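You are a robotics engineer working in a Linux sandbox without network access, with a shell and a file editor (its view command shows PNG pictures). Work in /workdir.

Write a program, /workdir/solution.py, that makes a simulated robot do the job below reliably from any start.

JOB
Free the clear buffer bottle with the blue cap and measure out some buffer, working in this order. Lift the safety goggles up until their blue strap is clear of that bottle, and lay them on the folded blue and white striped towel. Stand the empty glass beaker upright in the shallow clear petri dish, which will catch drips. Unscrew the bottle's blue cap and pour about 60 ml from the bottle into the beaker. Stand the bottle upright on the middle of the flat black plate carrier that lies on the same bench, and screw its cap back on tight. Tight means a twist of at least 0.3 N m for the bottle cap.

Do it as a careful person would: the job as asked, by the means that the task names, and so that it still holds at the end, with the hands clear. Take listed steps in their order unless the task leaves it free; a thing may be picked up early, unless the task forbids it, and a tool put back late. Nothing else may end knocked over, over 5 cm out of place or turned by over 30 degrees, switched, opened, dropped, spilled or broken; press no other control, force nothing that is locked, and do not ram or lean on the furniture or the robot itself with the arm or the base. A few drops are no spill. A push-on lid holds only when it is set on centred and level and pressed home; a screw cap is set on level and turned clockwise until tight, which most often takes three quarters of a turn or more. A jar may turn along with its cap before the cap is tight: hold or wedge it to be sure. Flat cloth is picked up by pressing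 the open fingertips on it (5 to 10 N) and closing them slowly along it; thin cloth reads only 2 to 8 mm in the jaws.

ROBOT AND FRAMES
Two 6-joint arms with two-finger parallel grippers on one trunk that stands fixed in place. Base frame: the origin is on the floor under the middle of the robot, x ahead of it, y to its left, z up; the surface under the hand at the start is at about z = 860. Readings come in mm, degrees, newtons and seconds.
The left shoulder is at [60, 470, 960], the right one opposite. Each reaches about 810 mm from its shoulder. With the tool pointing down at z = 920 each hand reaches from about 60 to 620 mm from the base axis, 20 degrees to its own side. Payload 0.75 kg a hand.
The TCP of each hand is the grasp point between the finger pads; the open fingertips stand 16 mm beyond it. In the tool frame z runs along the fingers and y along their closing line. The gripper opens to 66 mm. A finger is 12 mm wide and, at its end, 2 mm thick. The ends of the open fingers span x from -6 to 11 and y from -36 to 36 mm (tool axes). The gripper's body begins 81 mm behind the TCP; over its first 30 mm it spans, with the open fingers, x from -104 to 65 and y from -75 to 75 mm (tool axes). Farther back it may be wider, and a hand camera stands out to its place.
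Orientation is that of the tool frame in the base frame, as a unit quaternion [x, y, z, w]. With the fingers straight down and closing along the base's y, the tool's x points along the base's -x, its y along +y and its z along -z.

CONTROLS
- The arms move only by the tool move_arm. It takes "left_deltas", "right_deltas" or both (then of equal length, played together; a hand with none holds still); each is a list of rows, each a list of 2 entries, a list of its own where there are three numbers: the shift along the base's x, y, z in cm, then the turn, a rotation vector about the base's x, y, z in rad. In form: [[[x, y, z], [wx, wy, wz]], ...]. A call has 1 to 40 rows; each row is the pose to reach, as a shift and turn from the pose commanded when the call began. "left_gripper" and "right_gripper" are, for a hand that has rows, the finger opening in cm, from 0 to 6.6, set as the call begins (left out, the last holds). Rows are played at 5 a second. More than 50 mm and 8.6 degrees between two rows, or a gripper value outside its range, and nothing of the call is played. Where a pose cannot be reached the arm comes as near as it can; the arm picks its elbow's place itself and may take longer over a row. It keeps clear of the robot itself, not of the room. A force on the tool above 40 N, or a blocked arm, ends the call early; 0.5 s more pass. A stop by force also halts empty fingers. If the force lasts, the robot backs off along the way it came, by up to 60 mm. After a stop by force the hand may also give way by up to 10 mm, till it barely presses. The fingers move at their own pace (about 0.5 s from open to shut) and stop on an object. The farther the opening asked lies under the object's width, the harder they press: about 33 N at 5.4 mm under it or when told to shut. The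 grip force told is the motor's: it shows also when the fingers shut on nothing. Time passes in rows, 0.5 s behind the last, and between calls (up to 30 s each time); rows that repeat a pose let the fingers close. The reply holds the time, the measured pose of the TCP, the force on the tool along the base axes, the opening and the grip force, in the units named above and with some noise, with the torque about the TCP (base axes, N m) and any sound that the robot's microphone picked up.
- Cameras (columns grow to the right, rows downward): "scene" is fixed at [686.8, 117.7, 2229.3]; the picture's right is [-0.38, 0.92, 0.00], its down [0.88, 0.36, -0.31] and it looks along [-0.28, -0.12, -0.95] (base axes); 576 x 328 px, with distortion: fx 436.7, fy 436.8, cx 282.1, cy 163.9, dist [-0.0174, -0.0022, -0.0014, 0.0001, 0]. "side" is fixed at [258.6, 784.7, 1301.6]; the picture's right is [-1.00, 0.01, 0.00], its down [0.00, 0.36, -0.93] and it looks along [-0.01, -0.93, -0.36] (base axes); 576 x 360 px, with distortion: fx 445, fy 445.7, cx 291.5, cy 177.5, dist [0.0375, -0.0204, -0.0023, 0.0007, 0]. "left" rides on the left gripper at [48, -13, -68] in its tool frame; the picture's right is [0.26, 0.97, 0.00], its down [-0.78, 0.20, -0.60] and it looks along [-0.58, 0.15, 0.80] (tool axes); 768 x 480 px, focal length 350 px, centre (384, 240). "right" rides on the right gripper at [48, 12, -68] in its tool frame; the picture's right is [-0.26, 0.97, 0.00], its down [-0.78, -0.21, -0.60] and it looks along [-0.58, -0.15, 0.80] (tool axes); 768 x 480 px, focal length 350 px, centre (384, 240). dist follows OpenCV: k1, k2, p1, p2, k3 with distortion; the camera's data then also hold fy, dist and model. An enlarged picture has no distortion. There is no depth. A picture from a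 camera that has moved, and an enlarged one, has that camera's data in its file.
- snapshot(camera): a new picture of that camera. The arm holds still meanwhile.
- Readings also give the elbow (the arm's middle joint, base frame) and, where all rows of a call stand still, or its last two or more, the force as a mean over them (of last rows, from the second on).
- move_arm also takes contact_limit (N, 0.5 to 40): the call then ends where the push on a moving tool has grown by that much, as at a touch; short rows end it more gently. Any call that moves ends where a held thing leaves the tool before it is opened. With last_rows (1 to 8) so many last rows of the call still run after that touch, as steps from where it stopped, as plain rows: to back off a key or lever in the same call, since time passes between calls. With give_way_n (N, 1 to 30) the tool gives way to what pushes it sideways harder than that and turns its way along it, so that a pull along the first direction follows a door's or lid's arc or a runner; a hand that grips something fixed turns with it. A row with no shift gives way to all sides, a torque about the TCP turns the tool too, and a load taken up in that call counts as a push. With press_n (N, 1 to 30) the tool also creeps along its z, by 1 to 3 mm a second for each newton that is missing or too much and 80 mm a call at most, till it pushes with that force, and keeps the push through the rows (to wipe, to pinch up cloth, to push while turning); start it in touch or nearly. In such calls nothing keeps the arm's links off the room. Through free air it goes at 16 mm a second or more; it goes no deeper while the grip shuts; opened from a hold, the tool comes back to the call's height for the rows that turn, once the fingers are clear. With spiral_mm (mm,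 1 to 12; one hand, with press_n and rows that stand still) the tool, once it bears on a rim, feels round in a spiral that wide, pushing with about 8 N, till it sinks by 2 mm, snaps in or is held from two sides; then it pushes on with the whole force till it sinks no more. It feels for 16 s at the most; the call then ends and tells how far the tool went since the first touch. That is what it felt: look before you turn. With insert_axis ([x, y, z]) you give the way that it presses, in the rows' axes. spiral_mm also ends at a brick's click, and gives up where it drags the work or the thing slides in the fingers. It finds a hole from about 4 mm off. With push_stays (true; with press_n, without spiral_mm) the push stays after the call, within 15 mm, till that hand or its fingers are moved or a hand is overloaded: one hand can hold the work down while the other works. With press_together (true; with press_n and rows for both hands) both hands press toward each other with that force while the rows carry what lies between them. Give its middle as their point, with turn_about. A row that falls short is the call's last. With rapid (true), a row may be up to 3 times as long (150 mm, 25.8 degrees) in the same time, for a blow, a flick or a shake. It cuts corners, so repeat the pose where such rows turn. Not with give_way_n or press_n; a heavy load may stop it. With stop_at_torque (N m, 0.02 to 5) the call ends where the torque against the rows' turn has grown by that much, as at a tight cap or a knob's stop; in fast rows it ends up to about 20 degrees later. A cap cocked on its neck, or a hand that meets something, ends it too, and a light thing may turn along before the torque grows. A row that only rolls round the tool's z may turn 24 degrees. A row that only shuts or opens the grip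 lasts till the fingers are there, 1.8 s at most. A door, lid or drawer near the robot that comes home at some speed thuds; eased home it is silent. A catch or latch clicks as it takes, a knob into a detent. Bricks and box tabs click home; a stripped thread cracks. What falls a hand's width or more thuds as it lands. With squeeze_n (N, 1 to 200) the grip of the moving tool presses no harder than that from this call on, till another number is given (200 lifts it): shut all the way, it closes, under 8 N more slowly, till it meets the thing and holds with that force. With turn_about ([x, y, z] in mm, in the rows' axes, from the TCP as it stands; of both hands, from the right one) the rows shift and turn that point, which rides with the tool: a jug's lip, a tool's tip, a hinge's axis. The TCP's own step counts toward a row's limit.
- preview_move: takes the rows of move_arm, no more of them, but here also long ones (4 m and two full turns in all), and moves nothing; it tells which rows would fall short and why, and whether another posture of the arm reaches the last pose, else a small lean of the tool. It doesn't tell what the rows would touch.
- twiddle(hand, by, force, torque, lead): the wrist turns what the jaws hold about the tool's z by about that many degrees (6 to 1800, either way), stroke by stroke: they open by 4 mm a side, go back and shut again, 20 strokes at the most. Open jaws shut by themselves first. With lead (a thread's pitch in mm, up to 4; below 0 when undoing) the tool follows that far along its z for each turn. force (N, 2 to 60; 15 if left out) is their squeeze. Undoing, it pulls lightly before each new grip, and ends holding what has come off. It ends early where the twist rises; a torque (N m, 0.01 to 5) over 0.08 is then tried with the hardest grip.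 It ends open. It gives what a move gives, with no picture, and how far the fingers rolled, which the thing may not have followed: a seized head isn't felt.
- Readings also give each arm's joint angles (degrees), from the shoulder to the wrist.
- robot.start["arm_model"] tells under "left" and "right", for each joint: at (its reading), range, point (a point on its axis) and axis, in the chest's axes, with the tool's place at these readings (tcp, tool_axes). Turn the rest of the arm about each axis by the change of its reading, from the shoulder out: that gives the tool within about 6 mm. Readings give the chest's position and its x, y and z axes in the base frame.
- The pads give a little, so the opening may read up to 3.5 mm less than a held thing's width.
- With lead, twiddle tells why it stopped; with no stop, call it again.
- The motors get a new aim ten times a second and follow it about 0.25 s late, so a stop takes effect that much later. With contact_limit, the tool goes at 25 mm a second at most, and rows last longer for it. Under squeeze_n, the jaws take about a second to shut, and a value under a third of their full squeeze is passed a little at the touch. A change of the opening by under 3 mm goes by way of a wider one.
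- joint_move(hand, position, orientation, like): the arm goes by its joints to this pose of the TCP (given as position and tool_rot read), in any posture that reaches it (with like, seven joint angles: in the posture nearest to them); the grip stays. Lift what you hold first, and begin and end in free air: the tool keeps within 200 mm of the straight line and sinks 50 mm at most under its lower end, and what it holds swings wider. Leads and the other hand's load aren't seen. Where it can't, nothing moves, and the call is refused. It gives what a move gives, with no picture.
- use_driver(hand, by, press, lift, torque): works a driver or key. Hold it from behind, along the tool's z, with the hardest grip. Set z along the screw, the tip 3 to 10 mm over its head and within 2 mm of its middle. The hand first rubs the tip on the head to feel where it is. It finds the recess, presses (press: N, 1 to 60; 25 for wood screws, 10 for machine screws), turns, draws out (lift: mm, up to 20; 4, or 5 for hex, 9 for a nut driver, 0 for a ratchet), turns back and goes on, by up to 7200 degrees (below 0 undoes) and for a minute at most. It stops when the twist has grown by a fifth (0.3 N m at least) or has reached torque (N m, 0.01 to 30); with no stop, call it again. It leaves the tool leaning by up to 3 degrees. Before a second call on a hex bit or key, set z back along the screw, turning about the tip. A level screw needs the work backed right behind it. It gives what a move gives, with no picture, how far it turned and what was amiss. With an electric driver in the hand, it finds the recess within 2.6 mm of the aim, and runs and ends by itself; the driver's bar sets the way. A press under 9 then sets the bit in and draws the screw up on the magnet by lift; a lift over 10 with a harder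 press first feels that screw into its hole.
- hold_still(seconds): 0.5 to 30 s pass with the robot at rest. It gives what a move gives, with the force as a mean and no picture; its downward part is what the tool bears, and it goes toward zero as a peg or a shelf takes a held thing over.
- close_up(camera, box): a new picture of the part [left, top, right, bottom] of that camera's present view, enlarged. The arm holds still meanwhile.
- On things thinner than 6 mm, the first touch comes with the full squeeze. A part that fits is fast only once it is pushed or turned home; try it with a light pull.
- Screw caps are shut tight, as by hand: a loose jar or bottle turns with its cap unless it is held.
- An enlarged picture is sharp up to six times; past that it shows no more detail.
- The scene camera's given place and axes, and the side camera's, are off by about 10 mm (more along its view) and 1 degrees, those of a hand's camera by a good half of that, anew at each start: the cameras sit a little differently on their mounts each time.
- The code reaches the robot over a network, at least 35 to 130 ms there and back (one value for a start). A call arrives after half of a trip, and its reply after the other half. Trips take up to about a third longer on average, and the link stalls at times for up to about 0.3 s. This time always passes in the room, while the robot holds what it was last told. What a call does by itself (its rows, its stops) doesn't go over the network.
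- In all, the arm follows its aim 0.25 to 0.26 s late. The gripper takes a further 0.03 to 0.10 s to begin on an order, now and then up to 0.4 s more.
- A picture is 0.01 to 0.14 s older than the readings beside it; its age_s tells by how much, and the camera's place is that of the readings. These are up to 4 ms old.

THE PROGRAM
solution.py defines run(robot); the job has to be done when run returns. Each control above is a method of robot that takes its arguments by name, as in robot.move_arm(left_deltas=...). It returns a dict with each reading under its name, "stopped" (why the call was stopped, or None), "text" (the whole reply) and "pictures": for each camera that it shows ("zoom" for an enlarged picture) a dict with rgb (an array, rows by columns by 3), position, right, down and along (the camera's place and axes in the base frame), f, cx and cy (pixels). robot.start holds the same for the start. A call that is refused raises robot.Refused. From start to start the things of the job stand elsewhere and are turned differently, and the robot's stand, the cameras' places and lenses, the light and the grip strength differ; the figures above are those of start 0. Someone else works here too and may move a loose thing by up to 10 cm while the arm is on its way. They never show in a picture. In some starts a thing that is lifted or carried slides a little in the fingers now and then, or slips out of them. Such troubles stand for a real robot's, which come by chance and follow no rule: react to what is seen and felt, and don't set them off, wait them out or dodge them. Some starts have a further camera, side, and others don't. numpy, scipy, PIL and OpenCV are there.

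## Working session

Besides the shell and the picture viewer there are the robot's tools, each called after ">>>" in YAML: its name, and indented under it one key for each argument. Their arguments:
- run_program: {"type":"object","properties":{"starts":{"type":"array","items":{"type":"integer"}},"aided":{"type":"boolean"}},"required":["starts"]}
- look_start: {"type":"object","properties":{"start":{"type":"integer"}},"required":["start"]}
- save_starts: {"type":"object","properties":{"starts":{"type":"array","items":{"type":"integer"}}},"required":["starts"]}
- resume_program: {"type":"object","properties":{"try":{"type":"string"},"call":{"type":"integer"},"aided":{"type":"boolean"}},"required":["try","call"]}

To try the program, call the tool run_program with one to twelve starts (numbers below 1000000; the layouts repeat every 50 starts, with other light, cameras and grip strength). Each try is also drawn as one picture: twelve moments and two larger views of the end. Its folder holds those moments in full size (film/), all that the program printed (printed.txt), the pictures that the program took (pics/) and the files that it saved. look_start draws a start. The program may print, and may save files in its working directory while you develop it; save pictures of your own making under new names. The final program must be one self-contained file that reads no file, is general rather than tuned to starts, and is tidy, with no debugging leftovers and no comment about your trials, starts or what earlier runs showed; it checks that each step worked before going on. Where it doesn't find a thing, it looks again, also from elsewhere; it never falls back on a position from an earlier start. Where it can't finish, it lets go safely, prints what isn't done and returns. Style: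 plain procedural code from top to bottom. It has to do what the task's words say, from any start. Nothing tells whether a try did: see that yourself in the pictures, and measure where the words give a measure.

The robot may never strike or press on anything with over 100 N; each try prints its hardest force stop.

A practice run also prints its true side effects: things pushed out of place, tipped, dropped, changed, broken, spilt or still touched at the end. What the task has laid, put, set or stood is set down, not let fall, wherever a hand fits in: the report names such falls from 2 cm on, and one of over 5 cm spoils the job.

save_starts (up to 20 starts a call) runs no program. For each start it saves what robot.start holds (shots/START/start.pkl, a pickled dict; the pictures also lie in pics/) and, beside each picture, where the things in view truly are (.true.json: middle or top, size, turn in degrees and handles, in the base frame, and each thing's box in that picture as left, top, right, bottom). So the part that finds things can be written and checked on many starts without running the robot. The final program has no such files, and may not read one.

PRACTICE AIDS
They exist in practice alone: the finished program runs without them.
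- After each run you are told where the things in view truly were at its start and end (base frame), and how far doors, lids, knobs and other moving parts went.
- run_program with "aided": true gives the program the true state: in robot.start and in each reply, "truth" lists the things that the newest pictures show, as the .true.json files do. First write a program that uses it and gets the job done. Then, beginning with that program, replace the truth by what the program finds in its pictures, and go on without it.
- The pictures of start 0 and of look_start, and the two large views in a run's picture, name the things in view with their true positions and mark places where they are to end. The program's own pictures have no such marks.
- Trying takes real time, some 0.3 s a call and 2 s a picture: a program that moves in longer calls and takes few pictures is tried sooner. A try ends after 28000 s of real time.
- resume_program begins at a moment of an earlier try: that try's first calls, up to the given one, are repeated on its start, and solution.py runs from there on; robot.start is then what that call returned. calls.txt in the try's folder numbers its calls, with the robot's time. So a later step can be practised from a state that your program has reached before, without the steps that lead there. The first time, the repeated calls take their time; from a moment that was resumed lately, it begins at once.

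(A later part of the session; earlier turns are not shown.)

```bash
cd /workdir && sed -n 1,430p src/f_job.py
```

```text
# ---------------------------------------------------------------- handling

TOWEL_TOP, DISH_FLOOR, CARRIER_TOP = BENCH + 16, BENCH + 4, BENCH + 24
GAPS = {"goggles": (1.5, 12), "beaker": (0.9, 8), "bottle": (53, 63), "cap": (36, 46)}  # of fingers that hold a thing


def by_closeness(values, wanted):
    return sorted(values, key=lambda value: abs(value - wanted))


def headings(hand, point, widest, step, bias=0):
    """Headings for a hand at a point: first straight out from its shoulder, then ever more across."""
    return [heading(point - SHOULDER[hand]) + turn for turn in by_closeness(range(-widest, widest + 1, step), bias)]


def facing_of(pose):
    return heading(pose[1][:, 1]) - 90


def from_above(pose, *heights, back=0):
    """A way down to a pose, which may begin some distance back."""
    way = [shifted(pose, height * UP) for height in heights] + [pose]
    return [shifted(way[0], -back * level(facing_of(pose)))] * (back > 0) + way


def reach_for(hand, name, plan, own_camera=True):
    """Go to the beginning of a plan's best way to a thing, look from there, and return the way to where it is now."""
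    for _ in range(3):
        before = things[name]
        way = go_to_best(hand, plan())
        look(name, *[hand] * own_camera)
        shift = things[name][0] - before[0]
        if length(shift) < 10 and degrees_between(things[name][1], before[1]) < 15:
            return [shifted(pose, shift) for pose in way]
    raise Trouble(f"the {name} does not stay in its place")


def holds(hand, name):
    return GAPS[name][0] <= gap(hand) <= GAPS[name][1]


def take(hand, name, planned):
    """Shut the fingers on a thing, which they centre between them."""
    grip(hand, 0)
    if not holds(hand, name):
        raise Trouble(f"the {hand} hand has no good hold of the {name}")
    seen_from_hand = inverse(pose_of(hand))
    aside = place(seen_from_hand, planned[0])[1]
    held[hand] = name, shifted(compose(seen_from_hand, things[name]), [0, -aside, 0])
    DEBUG('take', name, gap(hand), err(hand, planned), hold_error(hand))


def holding(hand, pose):
    """The tool pose that gives the held thing a pose."""
    return compose(pose, inverse(held[hand][1]))


def set_down(hand, pose):
    """Lower the held thing to just over its place, or till it touches, then press it lightly on."""
    if not approach(hand, shifted(pose, 3 * UP)):
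        pose = at(pose[0], pose_of(hand)[0][2]), pose[1]
    DEBUG('over', err(hand, pose), hold_error(hand))
    slide(hand, pose, step=1.5, push=-3 * UP)
    DEBUG('down', err(hand, pose), hold_error(hand))


def let_go(hand, opening, floor):
    name = held[hand][0]
    foot, axes = where(name)
    things[name] = at(foot, floor), rot_z(np.radians(heading(axes[:, 0])))
    del held[hand]
    rest(hand)
    grip(hand, opening)


def standing_ways(hand, foot, widest, height, back):
    """Ways to stand the held thing upright on a place, turned as suits the arm."""
    own = facing_of(holding(hand, (foot, np.eye(3))))
    return [from_above(holding(hand, (foot, rot_z(np.radians(towards - own)))), height, back=back)
            for towards in headings(hand, foot, widest, widest // 12)]


def sight(shape, foot, reach):
    """Where the scene camera sees the foot of a blue ring that should stand near a place, or None."""
    view = close_up("scene", foot + SHAPES[shape][0][0][0] * UP, 35 + reach)
    view["clear"][:] = 1
    score, middle, _ = find_shape(shape, [view], foot[:2] - reach, foot[:2] + reach, foot[2])
    keep('sight', (shape, view, foot)); DEBUG('sight', shape, round(score, 2), middle - foot, middle, true_place({'cap': 'cap'}.get(shape, 'bottle')))
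    return middle if score > 0.4 and length(middle - foot) < 1.5 * reach else None


def rise(hand):
    """Raise a hand till it and its load are clear of everything."""
    for _ in range(6):
        if clearance(hand, [joints(hand)], gap(hand), held.get(hand)) < 15:
            slide(hand, shifted(pose_of(hand), 30 * UP), step=8)


def withdraw(hand):
    grip(hand, min(gap(hand) + 16, 66))
    rise(hand)
    park(hand)


def floor_under(point):
    if off_carrier(point[None], things["carrier"][0]).min() < -10:
        return CARRIER_TOP
    near = {name: length((point - things[name][0])[:2]) for name in ("towel", "dish")}
    return TOWEL_TOP if near["towel"] < 70 else DISH_FLOOR if near["dish"] < 15 else BENCH


def stand_aside(hand):
    """Stand the held thing on the nearest free part of the bench's front."""
    here = where(held[hand][0])[0]
    rise(hand)
    for spot in sorted(grid((300, -400), (460, 420), 40, BENCH).reshape(-1, 3), key=lambda spot: length(spot - here)):
        entries = ranked(hand, standing_ways(hand, spot, 60, 40, 0)[::3], gap(hand), held[hand], ["bench"])
        if entries and entries[0][0] > 0.4:
            return set_down(hand, go_to_best(hand, entries)[-1])
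    raise Trouble("there is no free place on the bench")


def free_hand(hand):
    """Leave what a hand holds where it stands, or else on a free place, and take the hand away."""
    if hand in held:
        foot = where(held[hand][0])[0]
        if foot[2] > floor_under(foot) + 4:
            stand_aside(hand)
        let_go(hand, gap(hand), floor_under(where(held[hand][0])[0]))
    withdraw(hand)


def apart(a, b):
    return length((things[a][0] - things[b][0])[:2])


# ---------------------------------------------------------------- the goggles

STRAP_GRIP, STRAP_HEADING = np.array([52.0, -63.0, 28.5]), 42  # in the goggles' frame


def strap_ways():
    """Ways to pinch the goggles' strap, with the fingers along it and leaning outward, and to lift it over the bottle."""
    for side, turn, pitch, raised in itertools.product((1, -1), (0, 180), (24, 30), (0, 10, 20)):
        point, along = STRAP_GRIP * [1, side, 1], side * STRAP_HEADING
        lean = rot(np.radians(15 * side) * level(along))
        poses = [(point + height * UP, lean @ tool(along + turn, pitch + more))
                 for height, more in ((175 + raised, raised), (60, 0), (0, 0))]
        yield [compose(things["goggles"], pose) for pose in poses]


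def towel_ways():
    """Ways to lay the goggles on the towel, with their low strap towards the carrier if possible."""
    towards = heading(things["carrier"][0] - things["towel"][0])
    for turn in by_closeness(range(-180, 180, 15), 0):
        yield from_above(holding("right", (at(things["towel"][0], TOWEL_TOP), rot_z(np.radians(towards + turn)))), 60)


def move_goggles():
    if "right" not in held:
        grip("right", 40)
        way = reach_for("right", "goggles", lambda: ranked("right", strap_ways(), 40, None, ["goggles"]), own_camera=False)
        slide("right", way[1])
        approach("right", way[2])
        closing = way[2][1][:, 1]
        things["goggles"] = turned(things["goggles"], way[2][0], np.cross(at(closing, 0), closing))
        take("right", "goggles", way[2])
        slide("right", *way[1::-1], step=10)
    way = go_to_best("right", ranked("right", towel_ways(), gap("right"), held["right"], ["towel"]))
    set_down("right", way[-1])
    let_go("right", 34, TOWEL_TOP)
    slide("right", shifted(pose_of("right"), 90 * UP))
    park("right")
    look("goggles")
    look("towel")
    if apart("goggles", "towel") > 30:
        foot, axes = things["goggles"]
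        things["goggles"] = at(foot, floor_under(foot)), axes
        raise Trouble("the goggles are not on the towel")


# ---------------------------------------------------------------- the beaker

def rim_ways():
    """Ways to pinch the beaker's wall, of the kind with which the dish is in best reach too."""
    def ways(foot, pitch, side):
        for towards in headings("left", foot, 120, 20):
            wall, axes = foot + 84 * UP + 33.5 * side * level(towards + 90), tool(towards, pitch)
            yield from_above((wall - axes @ [4.5, 0, 0], axes), 50, back=50)

    def merit(kind):
        return min(max([0] + [entry[0] for entry in ranked("left", ways(foot, *kind), 26, None, ["beaker"])])
                   for foot in (things["beaker"][0], at(things["dish"][0], DISH_FLOOR)))

    return ways(things["beaker"][0], *max(itertools.product((0, 20), (1, -1)), key=merit))


def move_beaker():
    if "left" not in held:
        grip("left", 26)
        way = reach_for("left", "beaker", lambda: ranked("left", rim_ways(), 26, None, ["beaker"]))
        slide("left", way[1])
        approach("left", way[2])
        take("left", "beaker", way[2])
        slide("left", shifted(way[2], 40 * UP), step=8)
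    way = reach_for("left", "dish", lambda: ranked(
        "left", standing_ways("left", at(things["dish"][0], DISH_FLOOR), 120, 36, 90), 8, held["left"], ["dish"]))
    slide("left", way[1], step=12)
    set_down("left", way[2])
    if (pose_of("left")[0] - way[2][0])[2] > 2.2:
        slide("left", way[1], step=8)
        free_hand("left")
        raise Trouble("the beaker does not sink into the dish")
    let_go("left", 26, DISH_FLOOR)
    slide("left", shifted(pose_of("left"), 65 * UP), step=10)
    look("beaker", "left")
    park("left")
    look("dish")
    DEBUG('placed', apart('beaker', 'dish'), tr(now['last'], 'lab beaker', 'petri dish'))
    if apart("beaker", "dish") > 12:
        raise Trouble("the beaker is not in the dish")


# ---------------------------------------------------------------- the carrier

EASY_REACH = {"left": 736, "right": 645}
DRAG_FORCE = 19  # N, with which the fingertips press on the carrier


def from_shoulder(hand, point):
    return length((point - SHOULDER[hand])[:2])


def off_carrier(points, middles):
    """How far each of some points lies from the carrier at each of some places."""
    local = (points[:, None] - np.reshape(middles, (-1, 3))) @ things["carrier"][1]
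    return np.maximum(np.abs(local[..., 0] - 4.5) - 83.5, np.abs(local[..., 1]) - 61)


def strain(points):
    """How far places lie beyond where both hands work together with ease."""
    def distance(a, b):
        return np.linalg.norm((a - b)[..., :2], axis=-1)

    beyond = [distance(points, SHOULDER[hand]) - EASY_REACH[hand] for hand in HANDS]
    left_hand = points + (SHOULDER["left"] - points) * 85 / distance(points, SHOULDER["left"])[..., None]
    by_beaker = [150 - distance(points, things["dish"][0]), 128 - distance(left_hand, things["dish"][0])]
    return np.maximum(np.max(beyond + by_beaker, 0), 0)


def lane_to(goal):
    """The carrier's way to a goal, bowed as far as that keeps it off other things, and how crowded it is there."""
    start, options = things["carrier"][0], []
    for bow in (0, -0.08, 0.08, -0.16, 0.16, -0.25, 0.25):
        lane = np.linspace(start, goal, 7) + np.outer(np.sin(np.linspace(0, np.pi, 7)), bow * np.cross(UP, goal - start))
        nearest = np.sort(off_carrier(now["clutter"], lane[1:]), 0)[:3].mean(0)
        options.append((lane[1:], length(np.maximum(22 - nearest, 0)) + 10 * abs(bow)))
    return min(options, key=lambda option: option[1])


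def working_places():
    """Where the bottle can stand to be opened, and where the carrier can be drawn for both hands to reach it."""
    bottle, carrier = things["bottle"][0], things["carrier"][0]
    points = clutter()
    now["clutter"] = np.vstack([points[off_carrier(points, carrier)[:, 0] > 12]] +
                               [place(things[name], SKINS[name]) for name in ("towel", "goggles", "dish")])
    spots = grid(bottle[:2] - 90, bottle[:2] + 91, 15, BENCH).reshape(-1, 3)
    spot_costs = (np.linalg.norm(spots - bottle, axis=1) + 4 * strain(spots)
                  + 20 * np.maximum(55 - cdist(spots, now["clutter"]).min(1), 0))
    goals = grid(carrier[:2] - [240, 120], carrier[:2] + [24, 240], 12, BENCH).reshape(-1, 3)
    options = []
    for goal in goals[strain(goals) == 0] if strain(carrier) > 10 else [carrier]:
        lane, crowding = lane_to(goal)
        costs = spot_costs + 20 * np.maximum(53 - off_carrier(spots, lane).min(1), 0)
        options.append((costs.min() + length(goal - carrier) + 8 * crowding, spots[costs.argmin()], goal))
    return min(options, key=lambda option: option[0])[1:]


def carrier_turn():
    """By how many degrees the carrier has to turn to lie as it did at first."""
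    first, present = (heading(pose[1][:, 0]) for pose in (now.get("carrier home", things["carrier"]), things["carrier"]))
    return (first - present + 90) % 180 - 90


def drag_ways(lane, opening, loaded):
    """Ways to press the open fingertips on the carrier and to draw it along a lane; beside the bottle if that is on it."""
    middle, axes = things["carrier"]
    turns = np.radians(np.linspace(0, carrier_turn(), len(lane) + 1)[1:])
    places = itertools.product(range(-54, 55, 9), range(-36, 37, 9)) if loaded else [(0, 0), (-24, 0), (24, 0)]
    for offset in sorted((axes @ [x, y, 0] for x, y in places), key=lambda offset: offset @ (middle - lane[-1])):
        for towards, pitch in itertools.product(headings("right", lane.mean(0), 80, 10), (30, 40, 20)):
            tips = np.array([offset + side * (opening / 2 + 1) * level(towards + 90) for side in (-1, 1)])
            if (np.abs(tips @ axes)[:, :2] < [60, 40]).all() and not (loaded and np.linalg.norm(tips, axis=1).min() < 44):
                hand_axes = tool(towards, pitch)
                start = at(middle + offset, CARRIER_TOP) - hand_axes @ [8, 0, 16], hand_axes
                way = from_above(start, 50, back=70)
                if not loaded or ranked("right", [way], opening, None, ["carrier"]):
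                    legs = [shifted(turned(start, middle, turn * UP), point - middle) for point, turn in zip(lane, turns)]
                    yield way + legs + [shifted(legs[-1], 50 * UP)]


def drag_plan(goal, opening, loaded):
    """The ranked ways to draw the carrier to a goal, and at half their merit those that go half as far."""
    lane, load = lane_to(goal)[0], ("bottle", None) if loaded else None
    entries = [(merit * legs / 6, way, path) for legs in (6, 3)
               for merit, way, path in ranked("right", drag_ways(lane[:legs], opening, loaded), opening, load, ["carrier"])]
    return sorted(entries, key=lambda entry: -entry[0])


def drag_carrier(goal):
    """Draw the carrier to a goal; if there is room, with the fingers wide apart, which keeps it from turning."""
    loaded = apart("bottle", "carrier") < 40
    for _ in range(5):
        if length((things["carrier"][0] - goal)[:2]) < 14 and abs(carrier_turn()) < 15:
            return
        opening = 66 if any(merit > 0.15 for merit, _, _ in drag_plan(goal, 66, loaded)) else 30
        grip("right", opening)
        way = reach_for("right", "carrier", lambda: drag_plan(goal, opening, loaded), own_camera=False)
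        now.setdefault("carrier home", things["carrier"])
        slide("right", *way[:2])
        approach("right", shifted(way[2], 3 * UP))
        for part in (0.3, 0.65, 1):
            slide("right", way[2], push=-part * DRAG_FORCE * UP)
        DEBUG('pressed', err('right', way[2]), st('right')[4], true_place('carrier'), round(facing_of(way[2])), round(np.degrees(np.arccos(-way[2][1][2, 2]))), way[2][0] - things['carrier'][0], len(way) - 4, opening, carrier_turn())
        for before, pose in zip(way[2:], way[3:-1]):
            slide("right", pose, step=5, turn=2, push=4 * unit(pose[0] - before[0]) - DRAG_FORCE * UP)
            DEBUG('  leg', err('right', pose), st('right')[4], true_place('carrier'))
        rest("right")
        slide("right", shifted(pose_of("right"), 50 * UP), step=10)
        park("right")
        for name in ("bottle", "carrier")[not loaded:]:
            things[name] = compose(compose(way[-2], inverse(way[2])), things[name])
            look(name)
    raise Trouble("the carrier does not follow the fingers")


# ---------------------------------------------------------------- the bottle and its cap

THREAD, LEAD = 290, 4 / 360  # the cap's thread in degrees, and in mm a degree
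TIGHT = 0.45  # N m
BODY_GRIP = 75  # how high the left hand holds the bottle


def cap_grip(foot, towards):
    """The right hand's pose on the level cap of a bottle: as it holds the cap, or else as it is to grip it."""
    axes = tool(0, now["cap pitch"])
    on_cap = inverse(held["right"][1]) if "right" in held else (8 * UP - axes @ [3.5, 0, 8], axes)
    return compose((foot + 135 * UP, rot_z(np.radians(towards - facing_of(on_cap)))), on_cap)


def stroke_ways(foot, sense, spans=(60, 48, 36)):
    """Ways to come down on the cap and to carry it round, the longest first; a sense of 1 is anticlockwise."""
    for span, middle in itertools.product(spans, headings("right", foot, 48, 6, 12)):
        poses = [cap_grip(foot, middle + sense * turn) for turn in np.linspace(-span / 2, span / 2, 5)]
        yield from_above(poses[0], 30) + poses[1:-1] + from_above(poses[-1], 30)[::-1]


def leaving_room(entries, foot):
    """The left hand's ways to a place for the bottle, ranked anew by the room that they leave for work on the cap."""
    strokes = [(merit, np.vstack([arm_balls("right", q, 56)[FINGERS:] for q in path]))
               for merit, _, path in ranked("right", stroke_ways(foot, 1), 56, ("bottle", None), ["bottle"], parked("left"))]

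    def room(path):
        own = arm_balls("left", path[-1], 60)
        return max([0] + [min(merit, ball_gap(own, balls) / 30) for merit, balls in strokes])

    return sorted([(merit * room(path), way, path) for merit, way, path in entries], key=lambda entry: -entry[0])


def body_grip(foot, towards):
    return foot + BODY_GRIP * UP + 15 * level(towards), tool(towards, 80)


def body_ways(foot):
    """Ways to bring the left fingers round the bottle's neck and down its body."""
    return [from_above(body_grip(foot, towards), 65, back=70) for towards in headings("left", foot, 60, 6)]


def hold_bottle():
    if "left" not in held:
        grip("left", 66)
        way = reach_for("left", "bottle", lambda: leaving_room(
            ranked("left", body_ways(things["bottle"][0]), 66, None, ["bottle"]), things["bottle"][0]), own_camera=False)
        slide("left", way[1])
        approach("left", way[2])
        take("left", "bottle", way[2])
        rest("left")


def neck_foot():
    """Where an upright bottle would stand whose neck is where the held one's is."""
    return place(where("bottle"), 143 * UP) - 143 * UP


def sight_bottle(near, reach):
    foot = sight(bottle_shape(), near, reach)
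    if foot is None:
        raise Trouble("the bottle's neck is not to be seen")
    things["bottle"] = foot, np.eye(3)


def settle_bottle(floor):
    """Let the bottle stand by itself for a moment, and hold it afresh, in case it has slid in the fingers."""
    let_go("left", 66, floor)
    call("hold_still", seconds=1.5)
    sight_bottle(things["bottle"][0], 30)
    pose = body_grip(things["bottle"][0], facing_of(pose_of("left")))
    for _ in range(2):
        if length(pose[0] - pose_of("left")[0]) > 6:
            approach("left", pose)
    take("left", "bottle", pose)


def steady_bottle():
    """Press the held bottle lightly on what it stands on, and see exactly where it is."""
    floor = things["bottle"][0][2]
    if neck_foot()[2] > floor + 2.5:
        slide("left", shifted(pose_of("left"), (floor - neck_foot()[2]) * UP), step=1.5, push=-3 * UP)
    rest("left", -4 * UP)
    sight_bottle(at(neck_foot(), floor), 15)
    held["left"] = "bottle", compose(inverse(pose_of("left")), things["bottle"])


def put_bottle(spot):
    """Stand the held bottle on a free spot of the bench."""
    rise("left")
    entries = ranked("left", standing_ways("left", spot, 60, 30, 0), gap("left"), held["left"], ["bench"])
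    set_down("left", go_to_best("left", leaving_room(entries, spot))[-1])
```

```bash
cd /workdir && sed -n 431,840p src/f_job.py
```

```text
    settle_bottle(BENCH)


def make_room():
    """Bring the bottle and the carrier to where both hands can work on them."""
    if "left" in held:
        free_hand("left")
    search(["bottle", "carrier"])
    spot, goal = working_places()
    now["cap pitch"] = np.interp(max(from_shoulder("right", point) for point in (spot, goal)), (580, 645), (48, 57))
    DEBUG('places', spot - things["bottle"][0], goal - things['carrier'][0], now["cap pitch"])
    hold_bottle()
    if length(spot - things["bottle"][0]) > 10:
        put_bottle(spot)
    drag_carrier(goal)


def over_neck(sense, opening):
    """Take the right hand to the best beginning of a stroke, over the bottle's neck. Returns the stroke's headings."""
    way = go_to_best("right", ranked("right", stroke_ways(neck_foot(), sense), opening, None, ["bottle"])
                     or ranked("right", stroke_ways(neck_foot(), sense, [24]), opening, None, ["bottle"]))
    return facing_of(way[0]) + sense * np.linspace(0, degrees_between(way[0][1], way[-1][1]), 9)


def stroke(angles, risen, rise):
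    """The right hand's poses on the cap at some headings, as it goes along the thread."""
    return [shifted(cap_grip(things["bottle"][0], angle), (risen + rise * k / (len(angles) - 1)) * UP)
            for k, angle in enumerate(angles)]


def grip_cap(poses):
    approach("right", poses[0])
    grip("right", 0)
    if not holds("right", "cap"):
        raise Trouble("the right hand has no good hold of the cap")


def comes_off(pose):
    """Pull lightly on the gripped cap, then a little further, and tell whether it follows."""
    start, neck = pose_of("right"), neck_foot()
    for height, least in ((14, 6.5), (26, 17.5)):
        slide("right", shifted(start, height * UP), step=3, push=0 * UP)
        DEBUG('pull', pose_of("right")[0] - start[0] - (neck_foot() - neck), st('right')[4], rel())
        if not holds("right", "cap"):
            raise Trouble("the cap slips out of the fingers")
        if (pose_of("right")[0] - start[0] - (neck_foot() - neck))[2] < least:
            slide("right", pose, push=0 * UP)
            return False
    return True


def unscrew_cap(at_least):
    """Undo the cap stroke by stroke, and from some degrees on try whether it is free."""
    hold_bottle()
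    steady_bottle()
    angles = over_neck(1, 56)
    grip("right", 56)
    span = angles[-1] - angles[0]
    for undone in np.arange(0, 600, span):
        risen = min(undone, THREAD) * LEAD
        poses = stroke(angles, risen, span * LEAD)
        if undone:
            grip("right", 54)
            slide("right", *poses[-2::-1], turn=8)
        grip_cap(poses)
        in_hand = compose(inverse(pose_of("right")), (neck_foot() + (135 + risen) * UP, np.eye(3)))
        now["cap loosened"] = True
        slide("right", *poses[1:], turn=4.5, push=1.5 * UP)
        DEBUG('stroke', round(undone + span), err('right', poses[-1]), st('right')[4], rel())
        if undone + span >= at_least and comes_off(poses[-1]):
            held["right"], now["open"] = ("cap", in_hand), True
            return slide("right", shifted(poses[-1], 30 * UP), step=8)
    raise Trouble("the cap does not come off")


def open_bottle():
    if "right" not in held:
        unscrew_cap(0 if "cap loosened" in now else THREAD - 30)
    DEBUG('cap', hold_error('right'))
    park("right")


# ---------------------------------------------------------------- pouring

WANTED = 60  # ml
DRY_TILT, FULL_TILT = 60, 93  # between which the buffer begins to run and the pouring is given up
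ML_PER_DEGREE = 12  # about, once it runs


def pour_pose(towards, side, tilt):
    """The tool's pose with the bottle tilted sideways; its lip nears the beaker's mouth as the tilt grows."""
    own = facing_of(holding("left", (UP, np.eye(3))))
    tip = rot(level(towards) * np.radians(-side * tilt))
    across = level(towards + 90 * side)
    short, over = (np.interp(tilt, (0, 40, 60, 95), values) for values in ((100, 50, 10, 10), (95, 76, 56, 30)))
    lip = things["beaker"][0] - short * across + (95 + over) * UP
    return holding("left", (lip - tip @ (18.5 * across + 148 * UP), tip @ rot_z(np.radians(towards - own))))


def pour_kinds():
    return [(towards, side) for side in (-1, 1) for towards in headings("left", things["beaker"][0], 60, 10)]


def pour_ways():
    return [[pour_pose(*kind, tilt) for tilt in (0, 20, 40, DRY_TILT, 95)] for kind in pour_kinds()]


def watching_ways():
    """Poses from which the right hand's camera looks at the beaker's lower part from low down, beside the cap."""
    eye, axes = model["right", "camera"]
    ray, foot = axes @ unit([-0.56, -0.33, 1]), things["beaker"][0]
    for distance, towards in itertools.product((220, 260, 300, 350, 400, 450), headings("right", foot, 48, 8)):
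        pitch = min(range(30, 90), key=lambda pitch: abs((tool(0, pitch) @ ray)[2] + 0.38))
        axes = tool(towards - heading(tool(0, pitch) @ ray), pitch)
        yield [(foot + 20 * UP - axes @ (eye + distance * ray), axes)]


def tilt_over_beaker():
    """Hold the bottle over the beaker, tilted as far as it keeps its buffer, and see that its lip is in place."""
    hold_bottle()
    look("beaker")
    rise("left")
    ways = pour_ways()
    way = go_to_best("left", ranked("left", ways, gap("left"), held["left"], ["beaker"]))
    now["pouring"] = pour_kinds()[[other is way for other in ways].index(True)]
    DEBUG('pour', now['pouring'], hold_error('left'))
    slide("left", *way[1:3])
    slide("left", way[3], step=6, turn=3)
    view = close_up("scene", place(where("bottle"), 131 * UP), 60)
    keep('lip', (view, pose_of("left"), held["left"][1], things["beaker"])); DEBUG('lip', hold_error('left'))
    shift, (foot, axes) = collar_shift(view, pose_of("left"), held["left"][1]), where("bottle")
    held["left"] = "bottle", compose(inverse(pose_of("left")), (foot + (shift @ axes[:, 2]) * axes[:, 2], axes))
    if length(shift) > 13:
        right_bottle()
        put_bottle(things["bottle"][0])
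        raise Trouble("the bottle has slid in the fingers")
    slide("left", shifted(way[3], -at(shift, 0)), step=4)
    rest("left")


def tip_bottle(degrees):
    """Tilt the bottle further by the wrist's last joint alone."""
    turn = np.radians([0, 0, 0, 0, 0, -now["pouring"][1] * degrees])
    if command("left", [aim["left"] + turn * part for part in np.linspace(0, 1, int(abs(degrees) / 3) + 2)[1:]]):
        raise Trouble("the left arm was stopped as it poured")


def right_bottle():
    """Bring the bottle upright again if it is tilted over the beaker."""
    if "pouring" in now:
        slide("left", pour_pose(*now["pouring"], DRY_TILT), turn=3)
        park("right")
        slide("left", *[pour_pose(*now["pouring"], tilt) for tilt in (40, 20, 0)])
        del now["pouring"]


def view_of_beaker():
    call("hold_still", seconds=2.5)
    view = close_up("right", things["beaker"][0] + 22 * UP, 45)
    keep('pour', view)
    return view


def pour_buffer():
    """Dip the bottle again and again, a little further each time, and read the beaker's level in between."""
    tilt_over_beaker()
    go_to_best("right", ranked("right", watching_ways(), gap("right"), held["right"]))
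    rest("right")
    now['beaker at pour'] = things['beaker'][0]; DEBUG('watch', where('cap')[0] - things['beaker'][0], facing_of(pose_of('right')))
    view = view_of_beaker()
    if "empty beaker" not in now:
        height = base_height(view, things["beaker"][0])
        now["empty beaker"] = height, surface_edges(view, things["beaker"][0] + height * UP)
    height, when_empty = now["empty beaker"]
    foot = things["beaker"][0] + height * UP
    poured, tilt, deepest = contents(view, foot, when_empty) or 0, DRY_TILT, DRY_TILT + 9
    while poured < WANTED - 2.5:
        further = np.clip(0.7 * (WANTED - poured) / ML_PER_DEGREE, 0.25, 2.5)
        deepest += further
        if deepest > FULL_TILT:
            raise Trouble("the beaker does not fill")
        tip_bottle(deepest - tilt)
        call("hold_still", seconds=3.5)
        tilt = deepest - 6
        tip_bottle(tilt - deepest)
        seen = contents(view_of_beaker(), foot, when_empty)
        poured = seen or (poured and poured + further * ML_PER_DEGREE)
        DEBUG('dip', round(deepest, 2), seen, poured, np.degrees(joints('left')[5]).round(1))
    print(f"The beaker holds about {poured:.0f} ml.")
    right_bottle()


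# ---------------------------------------------------------------- closing the bottle

def stand_bottle():
    def plan():
        foot = at(things["carrier"][0], CARRIER_TOP)
        ways = standing_ways("left", foot, 36, 36, 100)
        return leaving_room(ranked("left", ways, gap("left"), held["left"], ["carrier"]), foot)

    hold_bottle()
    rise("left")
    way = reach_for("left", "carrier", plan, own_camera=False)
    slide("left", way[1])
    set_down("left", way[2])
    settle_bottle(CARRIER_TOP)
    centre_bottle()


def centre_bottle():
    """Shift the held bottle till it stands on the carrier's middle."""
    for _ in range(4):
        steady_bottle()
        if apart("bottle", "carrier") < 5:
            return
        goal = shifted(pose_of("left"), at(things["carrier"][0] - things["bottle"][0], 0))
        slide("left", shifted(pose_of("left"), 12 * UP), shifted(goal, 12 * UP), step=4)
        set_down("left", goal)
        settle_bottle(CARRIER_TOP)
    raise Trouble("the bottle does not stay on the carrier's middle")


def check_cap():
    """See how the cap sits in the fingers. Returns by how many degrees it has tipped in them."""
    before = held["right"][1]
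    view = snapshot("right")
    hold, score = cap_in_hand(view, before)
    keep('cap', (view, before, hold))
    if score < 0.5:
        raise Trouble("the cap is not to be seen in the hand")
    held["right"] = "cap", hold
    DEBUG('cap in hand', round(score, 2), place(hold, 8 * UP) - place(before, 8 * UP), round(degrees_between(before[1], hold[1])), hold_error('right'))
    return degrees_between(before[1], hold[1])


def cap_height():
    return (where("cap")[0] - neck_foot())[2]


def set_cap_on():
    """Try the level cap on the neck, each time after a look and a little further afield, till it sinks in.

    Returns the headings of a stroke that begins there.
    """
    check_cap()
    for _ in range(3):
        angles = over_neck(-1, gap("right"))
        if check_cap() < 3:
            break
    for trial in range(20):
        aside = 0.75 * np.sqrt(max(trial - 1, 0)) * level(137.5 * trial)
        approach("right", shifted(cap_grip(neck_foot(), angles[0]), 18 * UP + aside))
        foot, axes = where("cap")
        seen = sight("cap", foot, 4)
        if seen is not None:
            held["right"] = "cap", compose(inverse(pose_of("right")), (seen, axes))
        seat = cap_grip(neck_foot(), angles[0])
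        slide("right", shifted(seat, 15.5 * UP + aside), step=1.5)
        DEBUG('over neck', aside, where('cap')[0] - neck_foot(), rel())
        slide("right", shifted(seat, 7 * UP + aside), step=1.5, push=-1.5 * UP)
        DEBUG('  on neck', where('cap')[0] - neck_foot(), rel(), st('right')[4])
        if cap_height() < 145.5:
            slide("right", shifted(seat, 3 * UP), step=1.5, push=-4 * UP)
            DEBUG('  in neck', where('cap')[0] - neck_foot(), rel(), st('right')[4])
            if cap_height() < 142.5:
                return angles
        slide("right", shifted(pose_of("right"), (155 - cap_height()) * UP), step=3, push=0 * UP)
    raise Trouble("the cap does not go on the neck")


def turn_cap(poses):
    """Turn the gripped cap clockwise through poses. Returns how far it went, and whether it resisted."""
    stopped = glide("right", poses[1:], turn=3, push=-3 * UP, stop_at_torque=TIGHT)
    if stopped and "torque" not in stopped:
        raise Trouble(f"the right arm was {stopped}")
    DEBUG('screw', st('right')[6], rel())
    return degrees_between(pose_of("right")[1], poses[0][1]), bool(stopped) or now["right_torque"][2] > TIGHT


def leave_cap():
    grip("right", 56)
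    slide("right", shifted(pose_of("right"), 35 * UP), step=8)


def screw_cap(done):
    """Screw the cap down stroke by stroke, till it resists one stroke and, gripped afresh, a short one too."""
    angles, resisted = over_neck(-1, 56), False
    span = angles[0] - angles[-1]
    while done < 2 * THREAD:
        poses = stroke(angles, max(THREAD - done, 0) * LEAD, -span * LEAD)
        grip_cap(poses)
        part, resists = turn_cap(poses[:4] if resisted else poses)
        if resisted and resists:
            DEBUG('screw tight', round(done), st('right')[6], rel())
            if done < 0.6 * THREAD:
                raise Trouble("the cap sticks on the neck")
            return
        done, resisted = done + part, resists
        grip("right", 54)
        slide("right", *poses[int(min(part / span, 1) * (len(poses) - 1))::-1], turn=8)
    raise Trouble("the cap does not get tight")


def close_bottle():
    if "right" not in held:
        unscrew_cap(0)
    else:
        hold_bottle()
        steady_bottle()
    angles = set_cap_on()
    poses = stroke(angles, THREAD * LEAD, (angles[-1] - angles[0]) * LEAD)
    del held["right"]
    now["open"] = False
    done, _ = turn_cap(poses)
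    leave_cap()
    screw_cap(done)
    leave_cap()
    park("right")


def leave_bottle():
    hold_bottle()
    centre_bottle()
    let_go("left", 66, CARRIER_TOP)
    slide("left", *from_above(pose_of("left"), 65, back=70)[1::-1], step=10)
    park("left")
    look("bottle")
    if apart("bottle", "carrier") > 12:
        raise Trouble("the bottle is not on the carrier's middle")


def return_carrier():
    """Draw the carrier, and the bottle on it, back to about where it lay."""
    back = now.get("carrier home", things["carrier"])[0] - things["carrier"][0]
    if length(back) > 28 or abs(carrier_turn()) > 15:
        drag_carrier(things["carrier"][0] + back * (1 - 10 / max(length(back), 10)))
        DEBUG('end', apart('bottle', 'carrier'), true_place('bottle'), true_place('carrier'))


# ---------------------------------------------------------------- the job

def prepare():
    for shift in ([0, 0, 0], [30, -20, 15]):
        if calibrate(survey(np.array(shift, float))):
            for hand in HANDS:
                set_aim(hand, aim[hand])
            search(LEAST_SCORES)
            now["back edge"] = max(foot[0] for foot, _ in things.values()) + 100
            return
    raise Trouble("the cameras' pictures of the bench do not agree")


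def recover():
    """Take note of what has left the fingers, take the hands away, and find the things anew."""
    right_bottle()
    call("hold_still", seconds=1.5)
    for hand in HANDS[::-1]:
        rest(hand)
        if hand in held and not holds(hand, held[hand][0]):
            name = held[hand][0]
            foot = where(name)[0]
            things[name] = at(foot, floor_under(foot)), np.eye(3)
            del held[hand]
            DEBUG('lost', name, foot, true_place(name))
        if hand not in held:
            withdraw(hand)
        elif held[hand][0] != "bottle":
            rise(hand)
    for name in set(things) - {name for name, _ in held.values()}:
        with contextlib.suppress(Trouble):
            look(name)


def attempt(step, *arguments):
    """Do a step, and after trouble begin it again. Returns whether it has worked."""
    for trial in range(4):
        try:
            if trial:
                recover()
            step(*arguments)
            return True
        except Exception as trouble:
            print(f"{step.__name__}: {trouble}")
            DEBUG('retry', step.__name__, trouble, '' if isinstance(trouble, Trouble) else __import__('traceback').format_exc()[-600:])
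    return False


STEPS = [(prepare, "find the things"),
         (move_goggles, "lay the goggles on the towel"),
         (move_beaker, "stand the beaker in the dish"),
         (make_room, "bring bottle and carrier into both hands' reach"),
         (open_bottle, "unscrew the cap"),
         (pour_buffer, f"pour {WANTED} ml into the beaker"),
         (stand_bottle, "stand the bottle on the carrier"),
         (close_bottle, "screw the cap on tight"),
         (leave_bottle, "leave the bottle on the carrier's middle"),
         (return_carrier, "draw the carrier back to its place")]


def run(robot):
    begin(robot)
    for number, (step, _) in enumerate(STEPS):
        if not attempt(step):
            for hand in HANDS[::-1]:
                attempt(free_hand, hand)
            print("Not done: " + "; ".join(words for _, words in STEPS[number:]) + ".")
            return
```

```bash
cd /workdir && cat src/c_cam.py src/d_cal.py
```

```text
# ---------------------------------------------------------------- cameras

# A finger's tip edge, a point on each silhouette edge that leaves it, and its hull, as
# (x, distance outward from the jaw's face, z) in the tool frame.
TIP_OUTLINE = np.array([[12.5, 9.6, -3], [8.6, 1.4, 15.9], [8.6, 0.1, 15.9], [-1.2, 0.1, 15.9], [-13.4, 3.2, -20]])
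FINGER_HULL = np.array([[9, 0, 16], [-1.5, 0, 16], [9, 2, 16], [-1.5, 2, 16], [-28, 6, -62], [-28, 30, -62],
                        [27, 5, -45], [27, 28, -45], [30, 5, -55], [30, 28, -55], [25, 5, -66], [25, 30, -66]], float)


def finger(points, side, opening):
    return (points + [0, opening / 2, 0]) * [1, side, 1]


def told_pose(picture):
    axes = np.stack([picture["right"], picture["down"], picture["along"]], 1)
    return np.array(picture["position"], float), Rotation.from_matrix(axes).as_matrix()


def make_view(camera, picture):
    view = dict(picture, camera=camera, told=told_pose(picture))
    if camera in HANDS:
        tool_pose = compose(view["told"], inverse(model[camera, "told camera"]))
        view.update(motor=motor_angles(camera), gap=gap(camera), told=rounding(camera, tool_pose))
    view["pose"] = true_camera(view, model)
    view["clear"] = past_arms(view)
    return view


def true_camera(view, guess):
    camera, carrier = view["camera"], view["told"]
    if camera in HANDS:
        carrier = compose(links(guess[camera, "shoulder"], view["motor"] + guess[camera, "offset"])[2], carrier)
    return compose(carrier, guess[camera, "camera"])


def snapshot(camera):
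    return make_view(camera, call("snapshot", camera=camera)["pictures"][camera])


def project(view, points, pose=None):
    """Pixel places (column, row) of points; those behind the camera land far outside."""
    local = place(inverse(pose or view["pose"]), points)
    x, y = np.moveaxis(local[..., :2] / np.maximum(local[..., 2:], 1e-3), -1, 0)
    if "dist" in view:
        k1, k2, p1, p2, k3 = view["dist"]
        r = np.minimum(x * x + y * y, 2.0)
        gain = 1 + r * (k1 + r * (k2 + r * k3))
        x, y = x * gain + 2 * p1 * x * y + p2 * (r + 2 * x * x), y * gain + p1 * (r + 2 * y * y) + 2 * p2 * x * y
    pixels = np.stack([view["cx"] + view["f"] * x, view["cy"] + view.get("fy", view["f"]) * y], -1)
    return np.clip(pixels - 0.5, -3e4, 3e4)


def sample(image, pixels):
    flat = pixels.reshape(pixels.shape[0], -1, 2).astype(np.float32)
    values = cv2.remap(image, flat, None, cv2.INTER_LINEAR)
    return values.reshape(pixels.shape[:-1] + image.shape[2:])


def close_up(camera, centre, radius):
    """An enlarged view of a ball of space."""
    whole = now["whole", camera]
    if camera in HANDS:
        whole = dict(whole, pose=compose(pose_of(camera), model[camera, "camera"]))
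    height, width = whole["rgb"].shape[:2]
    depth = max(place(inverse(whole["pose"]), centre)[2], 1.0)
    half = np.clip(radius * whole["f"] / depth, height / 12, height / 2) * np.array([width / height, 1])
    middle = np.clip(project(whole, centre), half, [width, height] - half)
    box = np.round(np.r_[middle - half, middle + half]).astype(int).tolist()
    return make_view(camera, call("close_up", camera=camera, box=box)["pictures"]["zoom"])


def past_fingers(view, margin):
    """Where a hand camera's own fingers, grown by a margin in pixels, do not hide the room."""
    clear = np.ones(view["rgb"].shape[:2], np.uint8)
    if view["camera"] in HANDS:
        for side in (-1, 1):
            pixels = project(view, finger(FINGER_HULL, side, view["gap"]), model[view["camera"], "camera"])
            hull = cv2.convexHull(np.round(pixels).astype(np.int32))
            cv2.fillConvexPoly(clear, hull, 0)
            cv2.polylines(clear, [hull], True, 0, int(2 * margin + 1))
    return clear > 0


def past_arms(view):
    """Where a view is hidden neither by its own fingers nor by another arm."""
    clear = cv2.erode(past_fingers(view, 6).astype(np.float32), np.ones((5, 5)), borderValue=0)
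    for hand in set(HANDS) - {view["camera"]}:
        for ball in arm_balls(hand, joints(hand), gap(hand)):
            depth = place(inverse(view["pose"]), ball[:3])[2]
            if depth > 2 * ball[3]:
                centre = np.round(project(view, ball[:3])).astype(int).tolist()
                cv2.circle(clear, centre, int((ball[3] + 7) * view["f"] / depth), 0, -1)
    return clear


def blur(image, sigma):
    return cv2.GaussianBlur(np.asarray(image, np.float32), (0, 0), sigma)


def log_grey(view, sigma=0.7):
    return np.log(blur(view["rgb"] @ np.full(3, 1 / 3, np.float32), sigma) + 8)


def grid(low, high, cell, z):
    x, y = np.meshgrid(np.arange(low[0], high[0], cell), np.arange(low[1], high[1], cell), indexing="ij")
    return np.stack([x, y, np.full(x.shape, z)], -1)



# ---------------------------------------------------------------- calibration

# For the left hand (mirrored for the right): TCP, heading, pitch and roll of each survey view.
SURVEY = [((330, 330, 1110), -25, 0, 0), ((420, 230, 1080), -35, -10, -70), ((330, 130, 1090), -50, 0, 10),
          ((400, -40, 1090), -60, 42, 165), ((300, 20, 1080), -25, 40, 150), ((370, 230, 1080), -75, 45, 100),
          ((300, 330, 1070), 15, 40, 140), ((380, 400, 1090), -10, 0, 60)]
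# Expected errors: per arm its joints, its camera's place and turn, its shoulder's place and lean; the scene camera.
SPREAD = np.array([1, 1, 1, 2.5, 2.5, 2.5, 5, 5, 8, 0.7, 0.7, 0.7, 3, 3, 3, 0.35, 0.35] * 2 + [8, 8, 16, 1, 1, 1])
PATCH = 15
# Grid cell, search range in cells, patches per pair of views, margin round the fingers, outlier scales.
MATCH_PASSES = [(2.5, 32, 50, 25, (40, 40, 15, 6, 3, 3)), (2.5, 16, 40, 12, (10, 5, 2, 2)), (1.5, 16, 80, 8, (3, 2, 1, 1))]


def model_from(x):
    guess = {("scene", "camera"): (x[-6:-3], rot(np.radians(x[-3:])))}
    for hand, part in zip(HANDS, x[:-6].reshape(2, -1)):
        guess[hand, "offset"] = np.radians(part[:6])
        guess[hand, "camera"] = compose(model[hand, "told camera"], (part[6:9], rot(np.radians(part[9:12]))))
        guess[hand, "shoulder"] = SHOULDER[hand] + part[12:15], rot(np.radians([*part[15:], 0]))
    return guess


def bench_pattern(view, cell, margin):
    """The bench's mottling as a view sees it, laid flat, where it is usable, and how well that fills each patch."""
    points = grid(*WORKSPACE, cell, BENCH)
    red, green, blue = cv2.split(view["rgb"].astype(np.float32))
    high, low = np.maximum(np.maximum(red, green), blue), np.minimum(np.minimum(red, green), blue)
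    plain = past_fingers(view, margin) & (high - low < 0.25 * high + 8) & (high < 235)
    pixels = project(view, points)
    ray = points - view["pose"][0]
    footprint = (ray @ view["pose"][1][:, 2]) ** 2 / view["f"] / np.abs(ray[..., 2])
    usable = ((sample(plain.astype(np.float32), pixels) > 0.99) & (footprint < 4)).astype(np.float32)
    flat = sample(log_grey(view), pixels)

    def smooth(image, mm):
        return blur(image * usable, mm / cell) / (blur(usable, mm / cell) + 1e-6)

    edges = np.abs(smooth(flat, 1.0) - smooth(flat, 3.0)) > 0.055
    usable *= cv2.dilate(edges.astype(np.uint8), np.ones((int(10 / cell) | 1,) * 2)) == 0
    pattern = smooth(flat, 1.1 * cell) - smooth(flat, 6 * cell)
    pattern = np.clip(pattern / (np.sqrt(smooth(pattern ** 2, 18)) + 0.006), -2, 2) * usable
    cover = cv2.blur(usable, (2 * PATCH + 1,) * 2, borderType=cv2.BORDER_CONSTANT)
    return pattern, usable, cover[PATCH:-PATCH:PATCH, PATCH:-PATCH:PATCH]


def match_patterns(a, b, search, most):
    """Grid places in pattern a and their likes in pattern b, as rows of (i, j, i, j)."""
    size, found = 2 * PATCH + 1, []
    corners = np.argwhere((a[2] > 0.6) & (b[2] > 0.5)) * PATCH
    wide = np.pad(b[0], search)
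    for i, j in np.random.default_rng(search).permutation(corners)[:most]:
        patch, mask = (image[i:i + size, j:j + size] for image in a[:2])
        window, own = wide[i:i + 2 * search + size, j:j + 2 * search + size], float((patch ** 2).sum())
        energy = np.maximum(cv2.matchTemplate(window ** 2, mask, cv2.TM_CCORR), 0.4 * own)
        score = cv2.matchTemplate(window, patch, cv2.TM_CCORR) / np.sqrt(energy * own + 1e-6)
        u, v = np.unravel_index(score.argmax(), score.shape)
        if score[u, v] > 0.65 and 0 < min(u, v) and max(u, v) < 2 * search:
            di, dj = peak_shift(score[u - 1:u + 2, v]), peak_shift(score[u, v - 1:v + 2])
            found.append([i, j, i + u + di - search, j + v + dj - search])
    found = np.array(found, np.float32).reshape(-1, 4) + PATCH
    if len(found) < 5:
        return found[:0]
    warp, agree = cv2.estimateAffine2D(found[:, :2].copy(), found[:, 2:].copy(), ransacReprojThreshold=1.8)
    if warp is None or agree.sum() < 5 or np.abs(warp[:, :2] - np.eye(2)).max() > 0.25:
        return found[:0]
    return found[agree[:, 0] > 0]


def peak_shift(three):
    return float((three[2] - three[0]) / (2 * max(2 * three[1] - three[0] - three[2], 1e-9)))


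def find_fingertips(hand, views):
    """Pixel places of both tips: their outline is the one edge that stays put in all views."""
    slopes = [np.clip(np.stack(np.gradient(log_grey(view, 1.0))[::-1], -1), -0.1, 0.1) for view in views]
    slope, view, tips = np.mean(slopes, 0), views[0], []
    shifts = np.stack(np.meshgrid(*[np.arange(-36, 36.1, 0.5)] * 2), -1).reshape(-1, 2)
    for side in (-1, 1):
        outline = project(view, finger(TIP_OUTLINE, side, view["gap"]), model[hand, "camera"])
        score = 0
        for a, b in (outline[0:2], outline[2:4], outline[3:5]):
            outward = -side * unit([b[1] - a[1], a[0] - b[0]])
            along = a + (b - a) * np.linspace(0.08, 0.92, 14)[:, None]
            score = score + sample(slope @ outward.astype(np.float32), along + shifts[:, None]).mean(1)
        tips.append(outline[2] + shifts[score.argmax()])
    return np.array(tips)


def fit_model(x, views, index, rays, tips, softness):
    """The errors of joints and mounts under which matched rays meet on the bench, and how far apart they stay."""
    sharpness = np.array([1.0 if view["camera"] in HANDS else 0.3 for view in views])[index]
    hand_views = {view["camera"]: view for view in views if view["camera"] in HANDS}

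    def apart(guess):
        positions, axes = (np.array(part)[index] for part in zip(*[true_camera(view, guess) for view in views]))
        way = np.einsum("nkij,nkj->nki", axes, rays)
        way *= (BENCH - positions[..., 2:]) / way[..., 2:]
        reach = np.linalg.norm(np.linalg.norm(way, axis=2) * sharpness, axis=1, keepdims=True)
        return np.diff((positions + way)[..., :2], axis=1)[:, 0] * 500 / reach

    def errors(x):
        guess = model_from(x)
        tip_errors = [project(view, finger(TIP_OUTLINE[2], side, view["gap"]), guess[hand, "camera"]) - tip
                      for hand, view in hand_views.items() for side, tip in zip((-1, 1), tips[hand])]
        return np.r_[(apart(guess) * weight).ravel(), 2 * np.ravel(tip_errors), x / SPREAD]

    for scale in softness:
        distance = np.linalg.norm(apart(model_from(x)), axis=1, keepdims=True)
        weight = 0.5 / np.sqrt(1 + (distance / scale) ** 2) / max(1, scale / 2)
        error = errors(x)
        slopes = np.stack([errors(x + step) - error for step in np.diag(SPREAD) * 1e-3], 1)
        x = x - np.linalg.lstsq(slopes, error, rcond=None)[0] * SPREAD * 1e-3
    return x, np.linalg.norm(apart(model_from(x)), axis=1)


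def calibrate(views):
    """Find the joints' offsets and the cameras' true mounts. Returns whether the views agree."""
    x = np.zeros(len(SPREAD))
    for cell, search, most, margin, softness in MATCH_PASSES:
        patterns = [bench_pattern(view, cell, margin) for view in views]
        index, rays = [], []
        for a, b in itertools.combinations(range(len(views)), 2):
            if views[a]["camera"] in HANDS or views[b]["camera"] in HANDS:
                for found in match_patterns(patterns[a], patterns[b], search, most):
                    index.append([a, b])
                    rays.append([place(inverse(views[k]["pose"]), at(WORKSPACE[0] + cell * part, BENCH))
                                 for k, part in ((a, found[:2]), (b, found[2:]))])
        if len(index) < 30:
            return False
        tips = {hand: find_fingertips(hand, [view for view in views if view["camera"] == hand]) for hand in HANDS}
        x, apart = fit_model(x, views, np.array(index), np.array(rays), tips, softness)
        model.update(model_from(x))
        for view in views:
            view["pose"] = true_camera(view, model)
        DEBUG('cal', cell, search, len(index), np.percentile(apart, [50, 75, 90]).round(2), x.round(1))
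    now["whole", "scene"]["pose"] = true_camera(now["whole", "scene"], model)
    cameras = np.array([view["camera"] for view in views])[np.array(index)[apart < 2]]
    shared = [np.sum((cameras == a).any(1) & (cameras == b).any(1))
              for a, b in itertools.combinations(HANDS + ("scene",), 2)]
    DEBUG('shared', shared)
    return np.median(apart) < 1.5 and sorted(shared)[1] > 25


def begin(robot):
    for table in (now, things, held):
        table.clear()
    now.update({key: value for key, value in robot.start.items() if key.startswith(HANDS)}, robot=robot)
    now["back edge"] = WORKSPACE[1, 0]
    for hand in HANDS:
        model[hand, "told camera"] = compose(inverse(reading(hand)), told_pose(robot.start["pictures"][hand]))
    model.update(model_from(np.zeros(len(SPREAD))))
    for hand in HANDS:
        set_aim(hand, motor_angles(hand))
    for camera in HANDS + ("scene",):
        now["whole", camera] = make_view(camera, robot.start["pictures"][camera])


def survey(shift):
    """Show the bench to each hand's camera from several sides, then to the scene camera with the arms away."""
    views = []
    swing("right", parked("right"))
    for hand, side in zip(HANDS, (1, -1)):
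        for position, towards, pitch, roll in SURVEY:
            pose = (position + shift) * [1, side, 1], tool(side * towards, pitch, side * roll)
            swing(hand, nearest_posture(hand, pose, np.radians([0, 0, 90, 0, 90, 0])))
            call("hold_still", seconds=0.5)
            views.append(snapshot(hand))
        swing(hand, parked(hand))
    return views + overview()


def overview():
    return [close_up("scene", np.array([440, y, BENCH]), 220) for y in (-250, 0, 250)]
```

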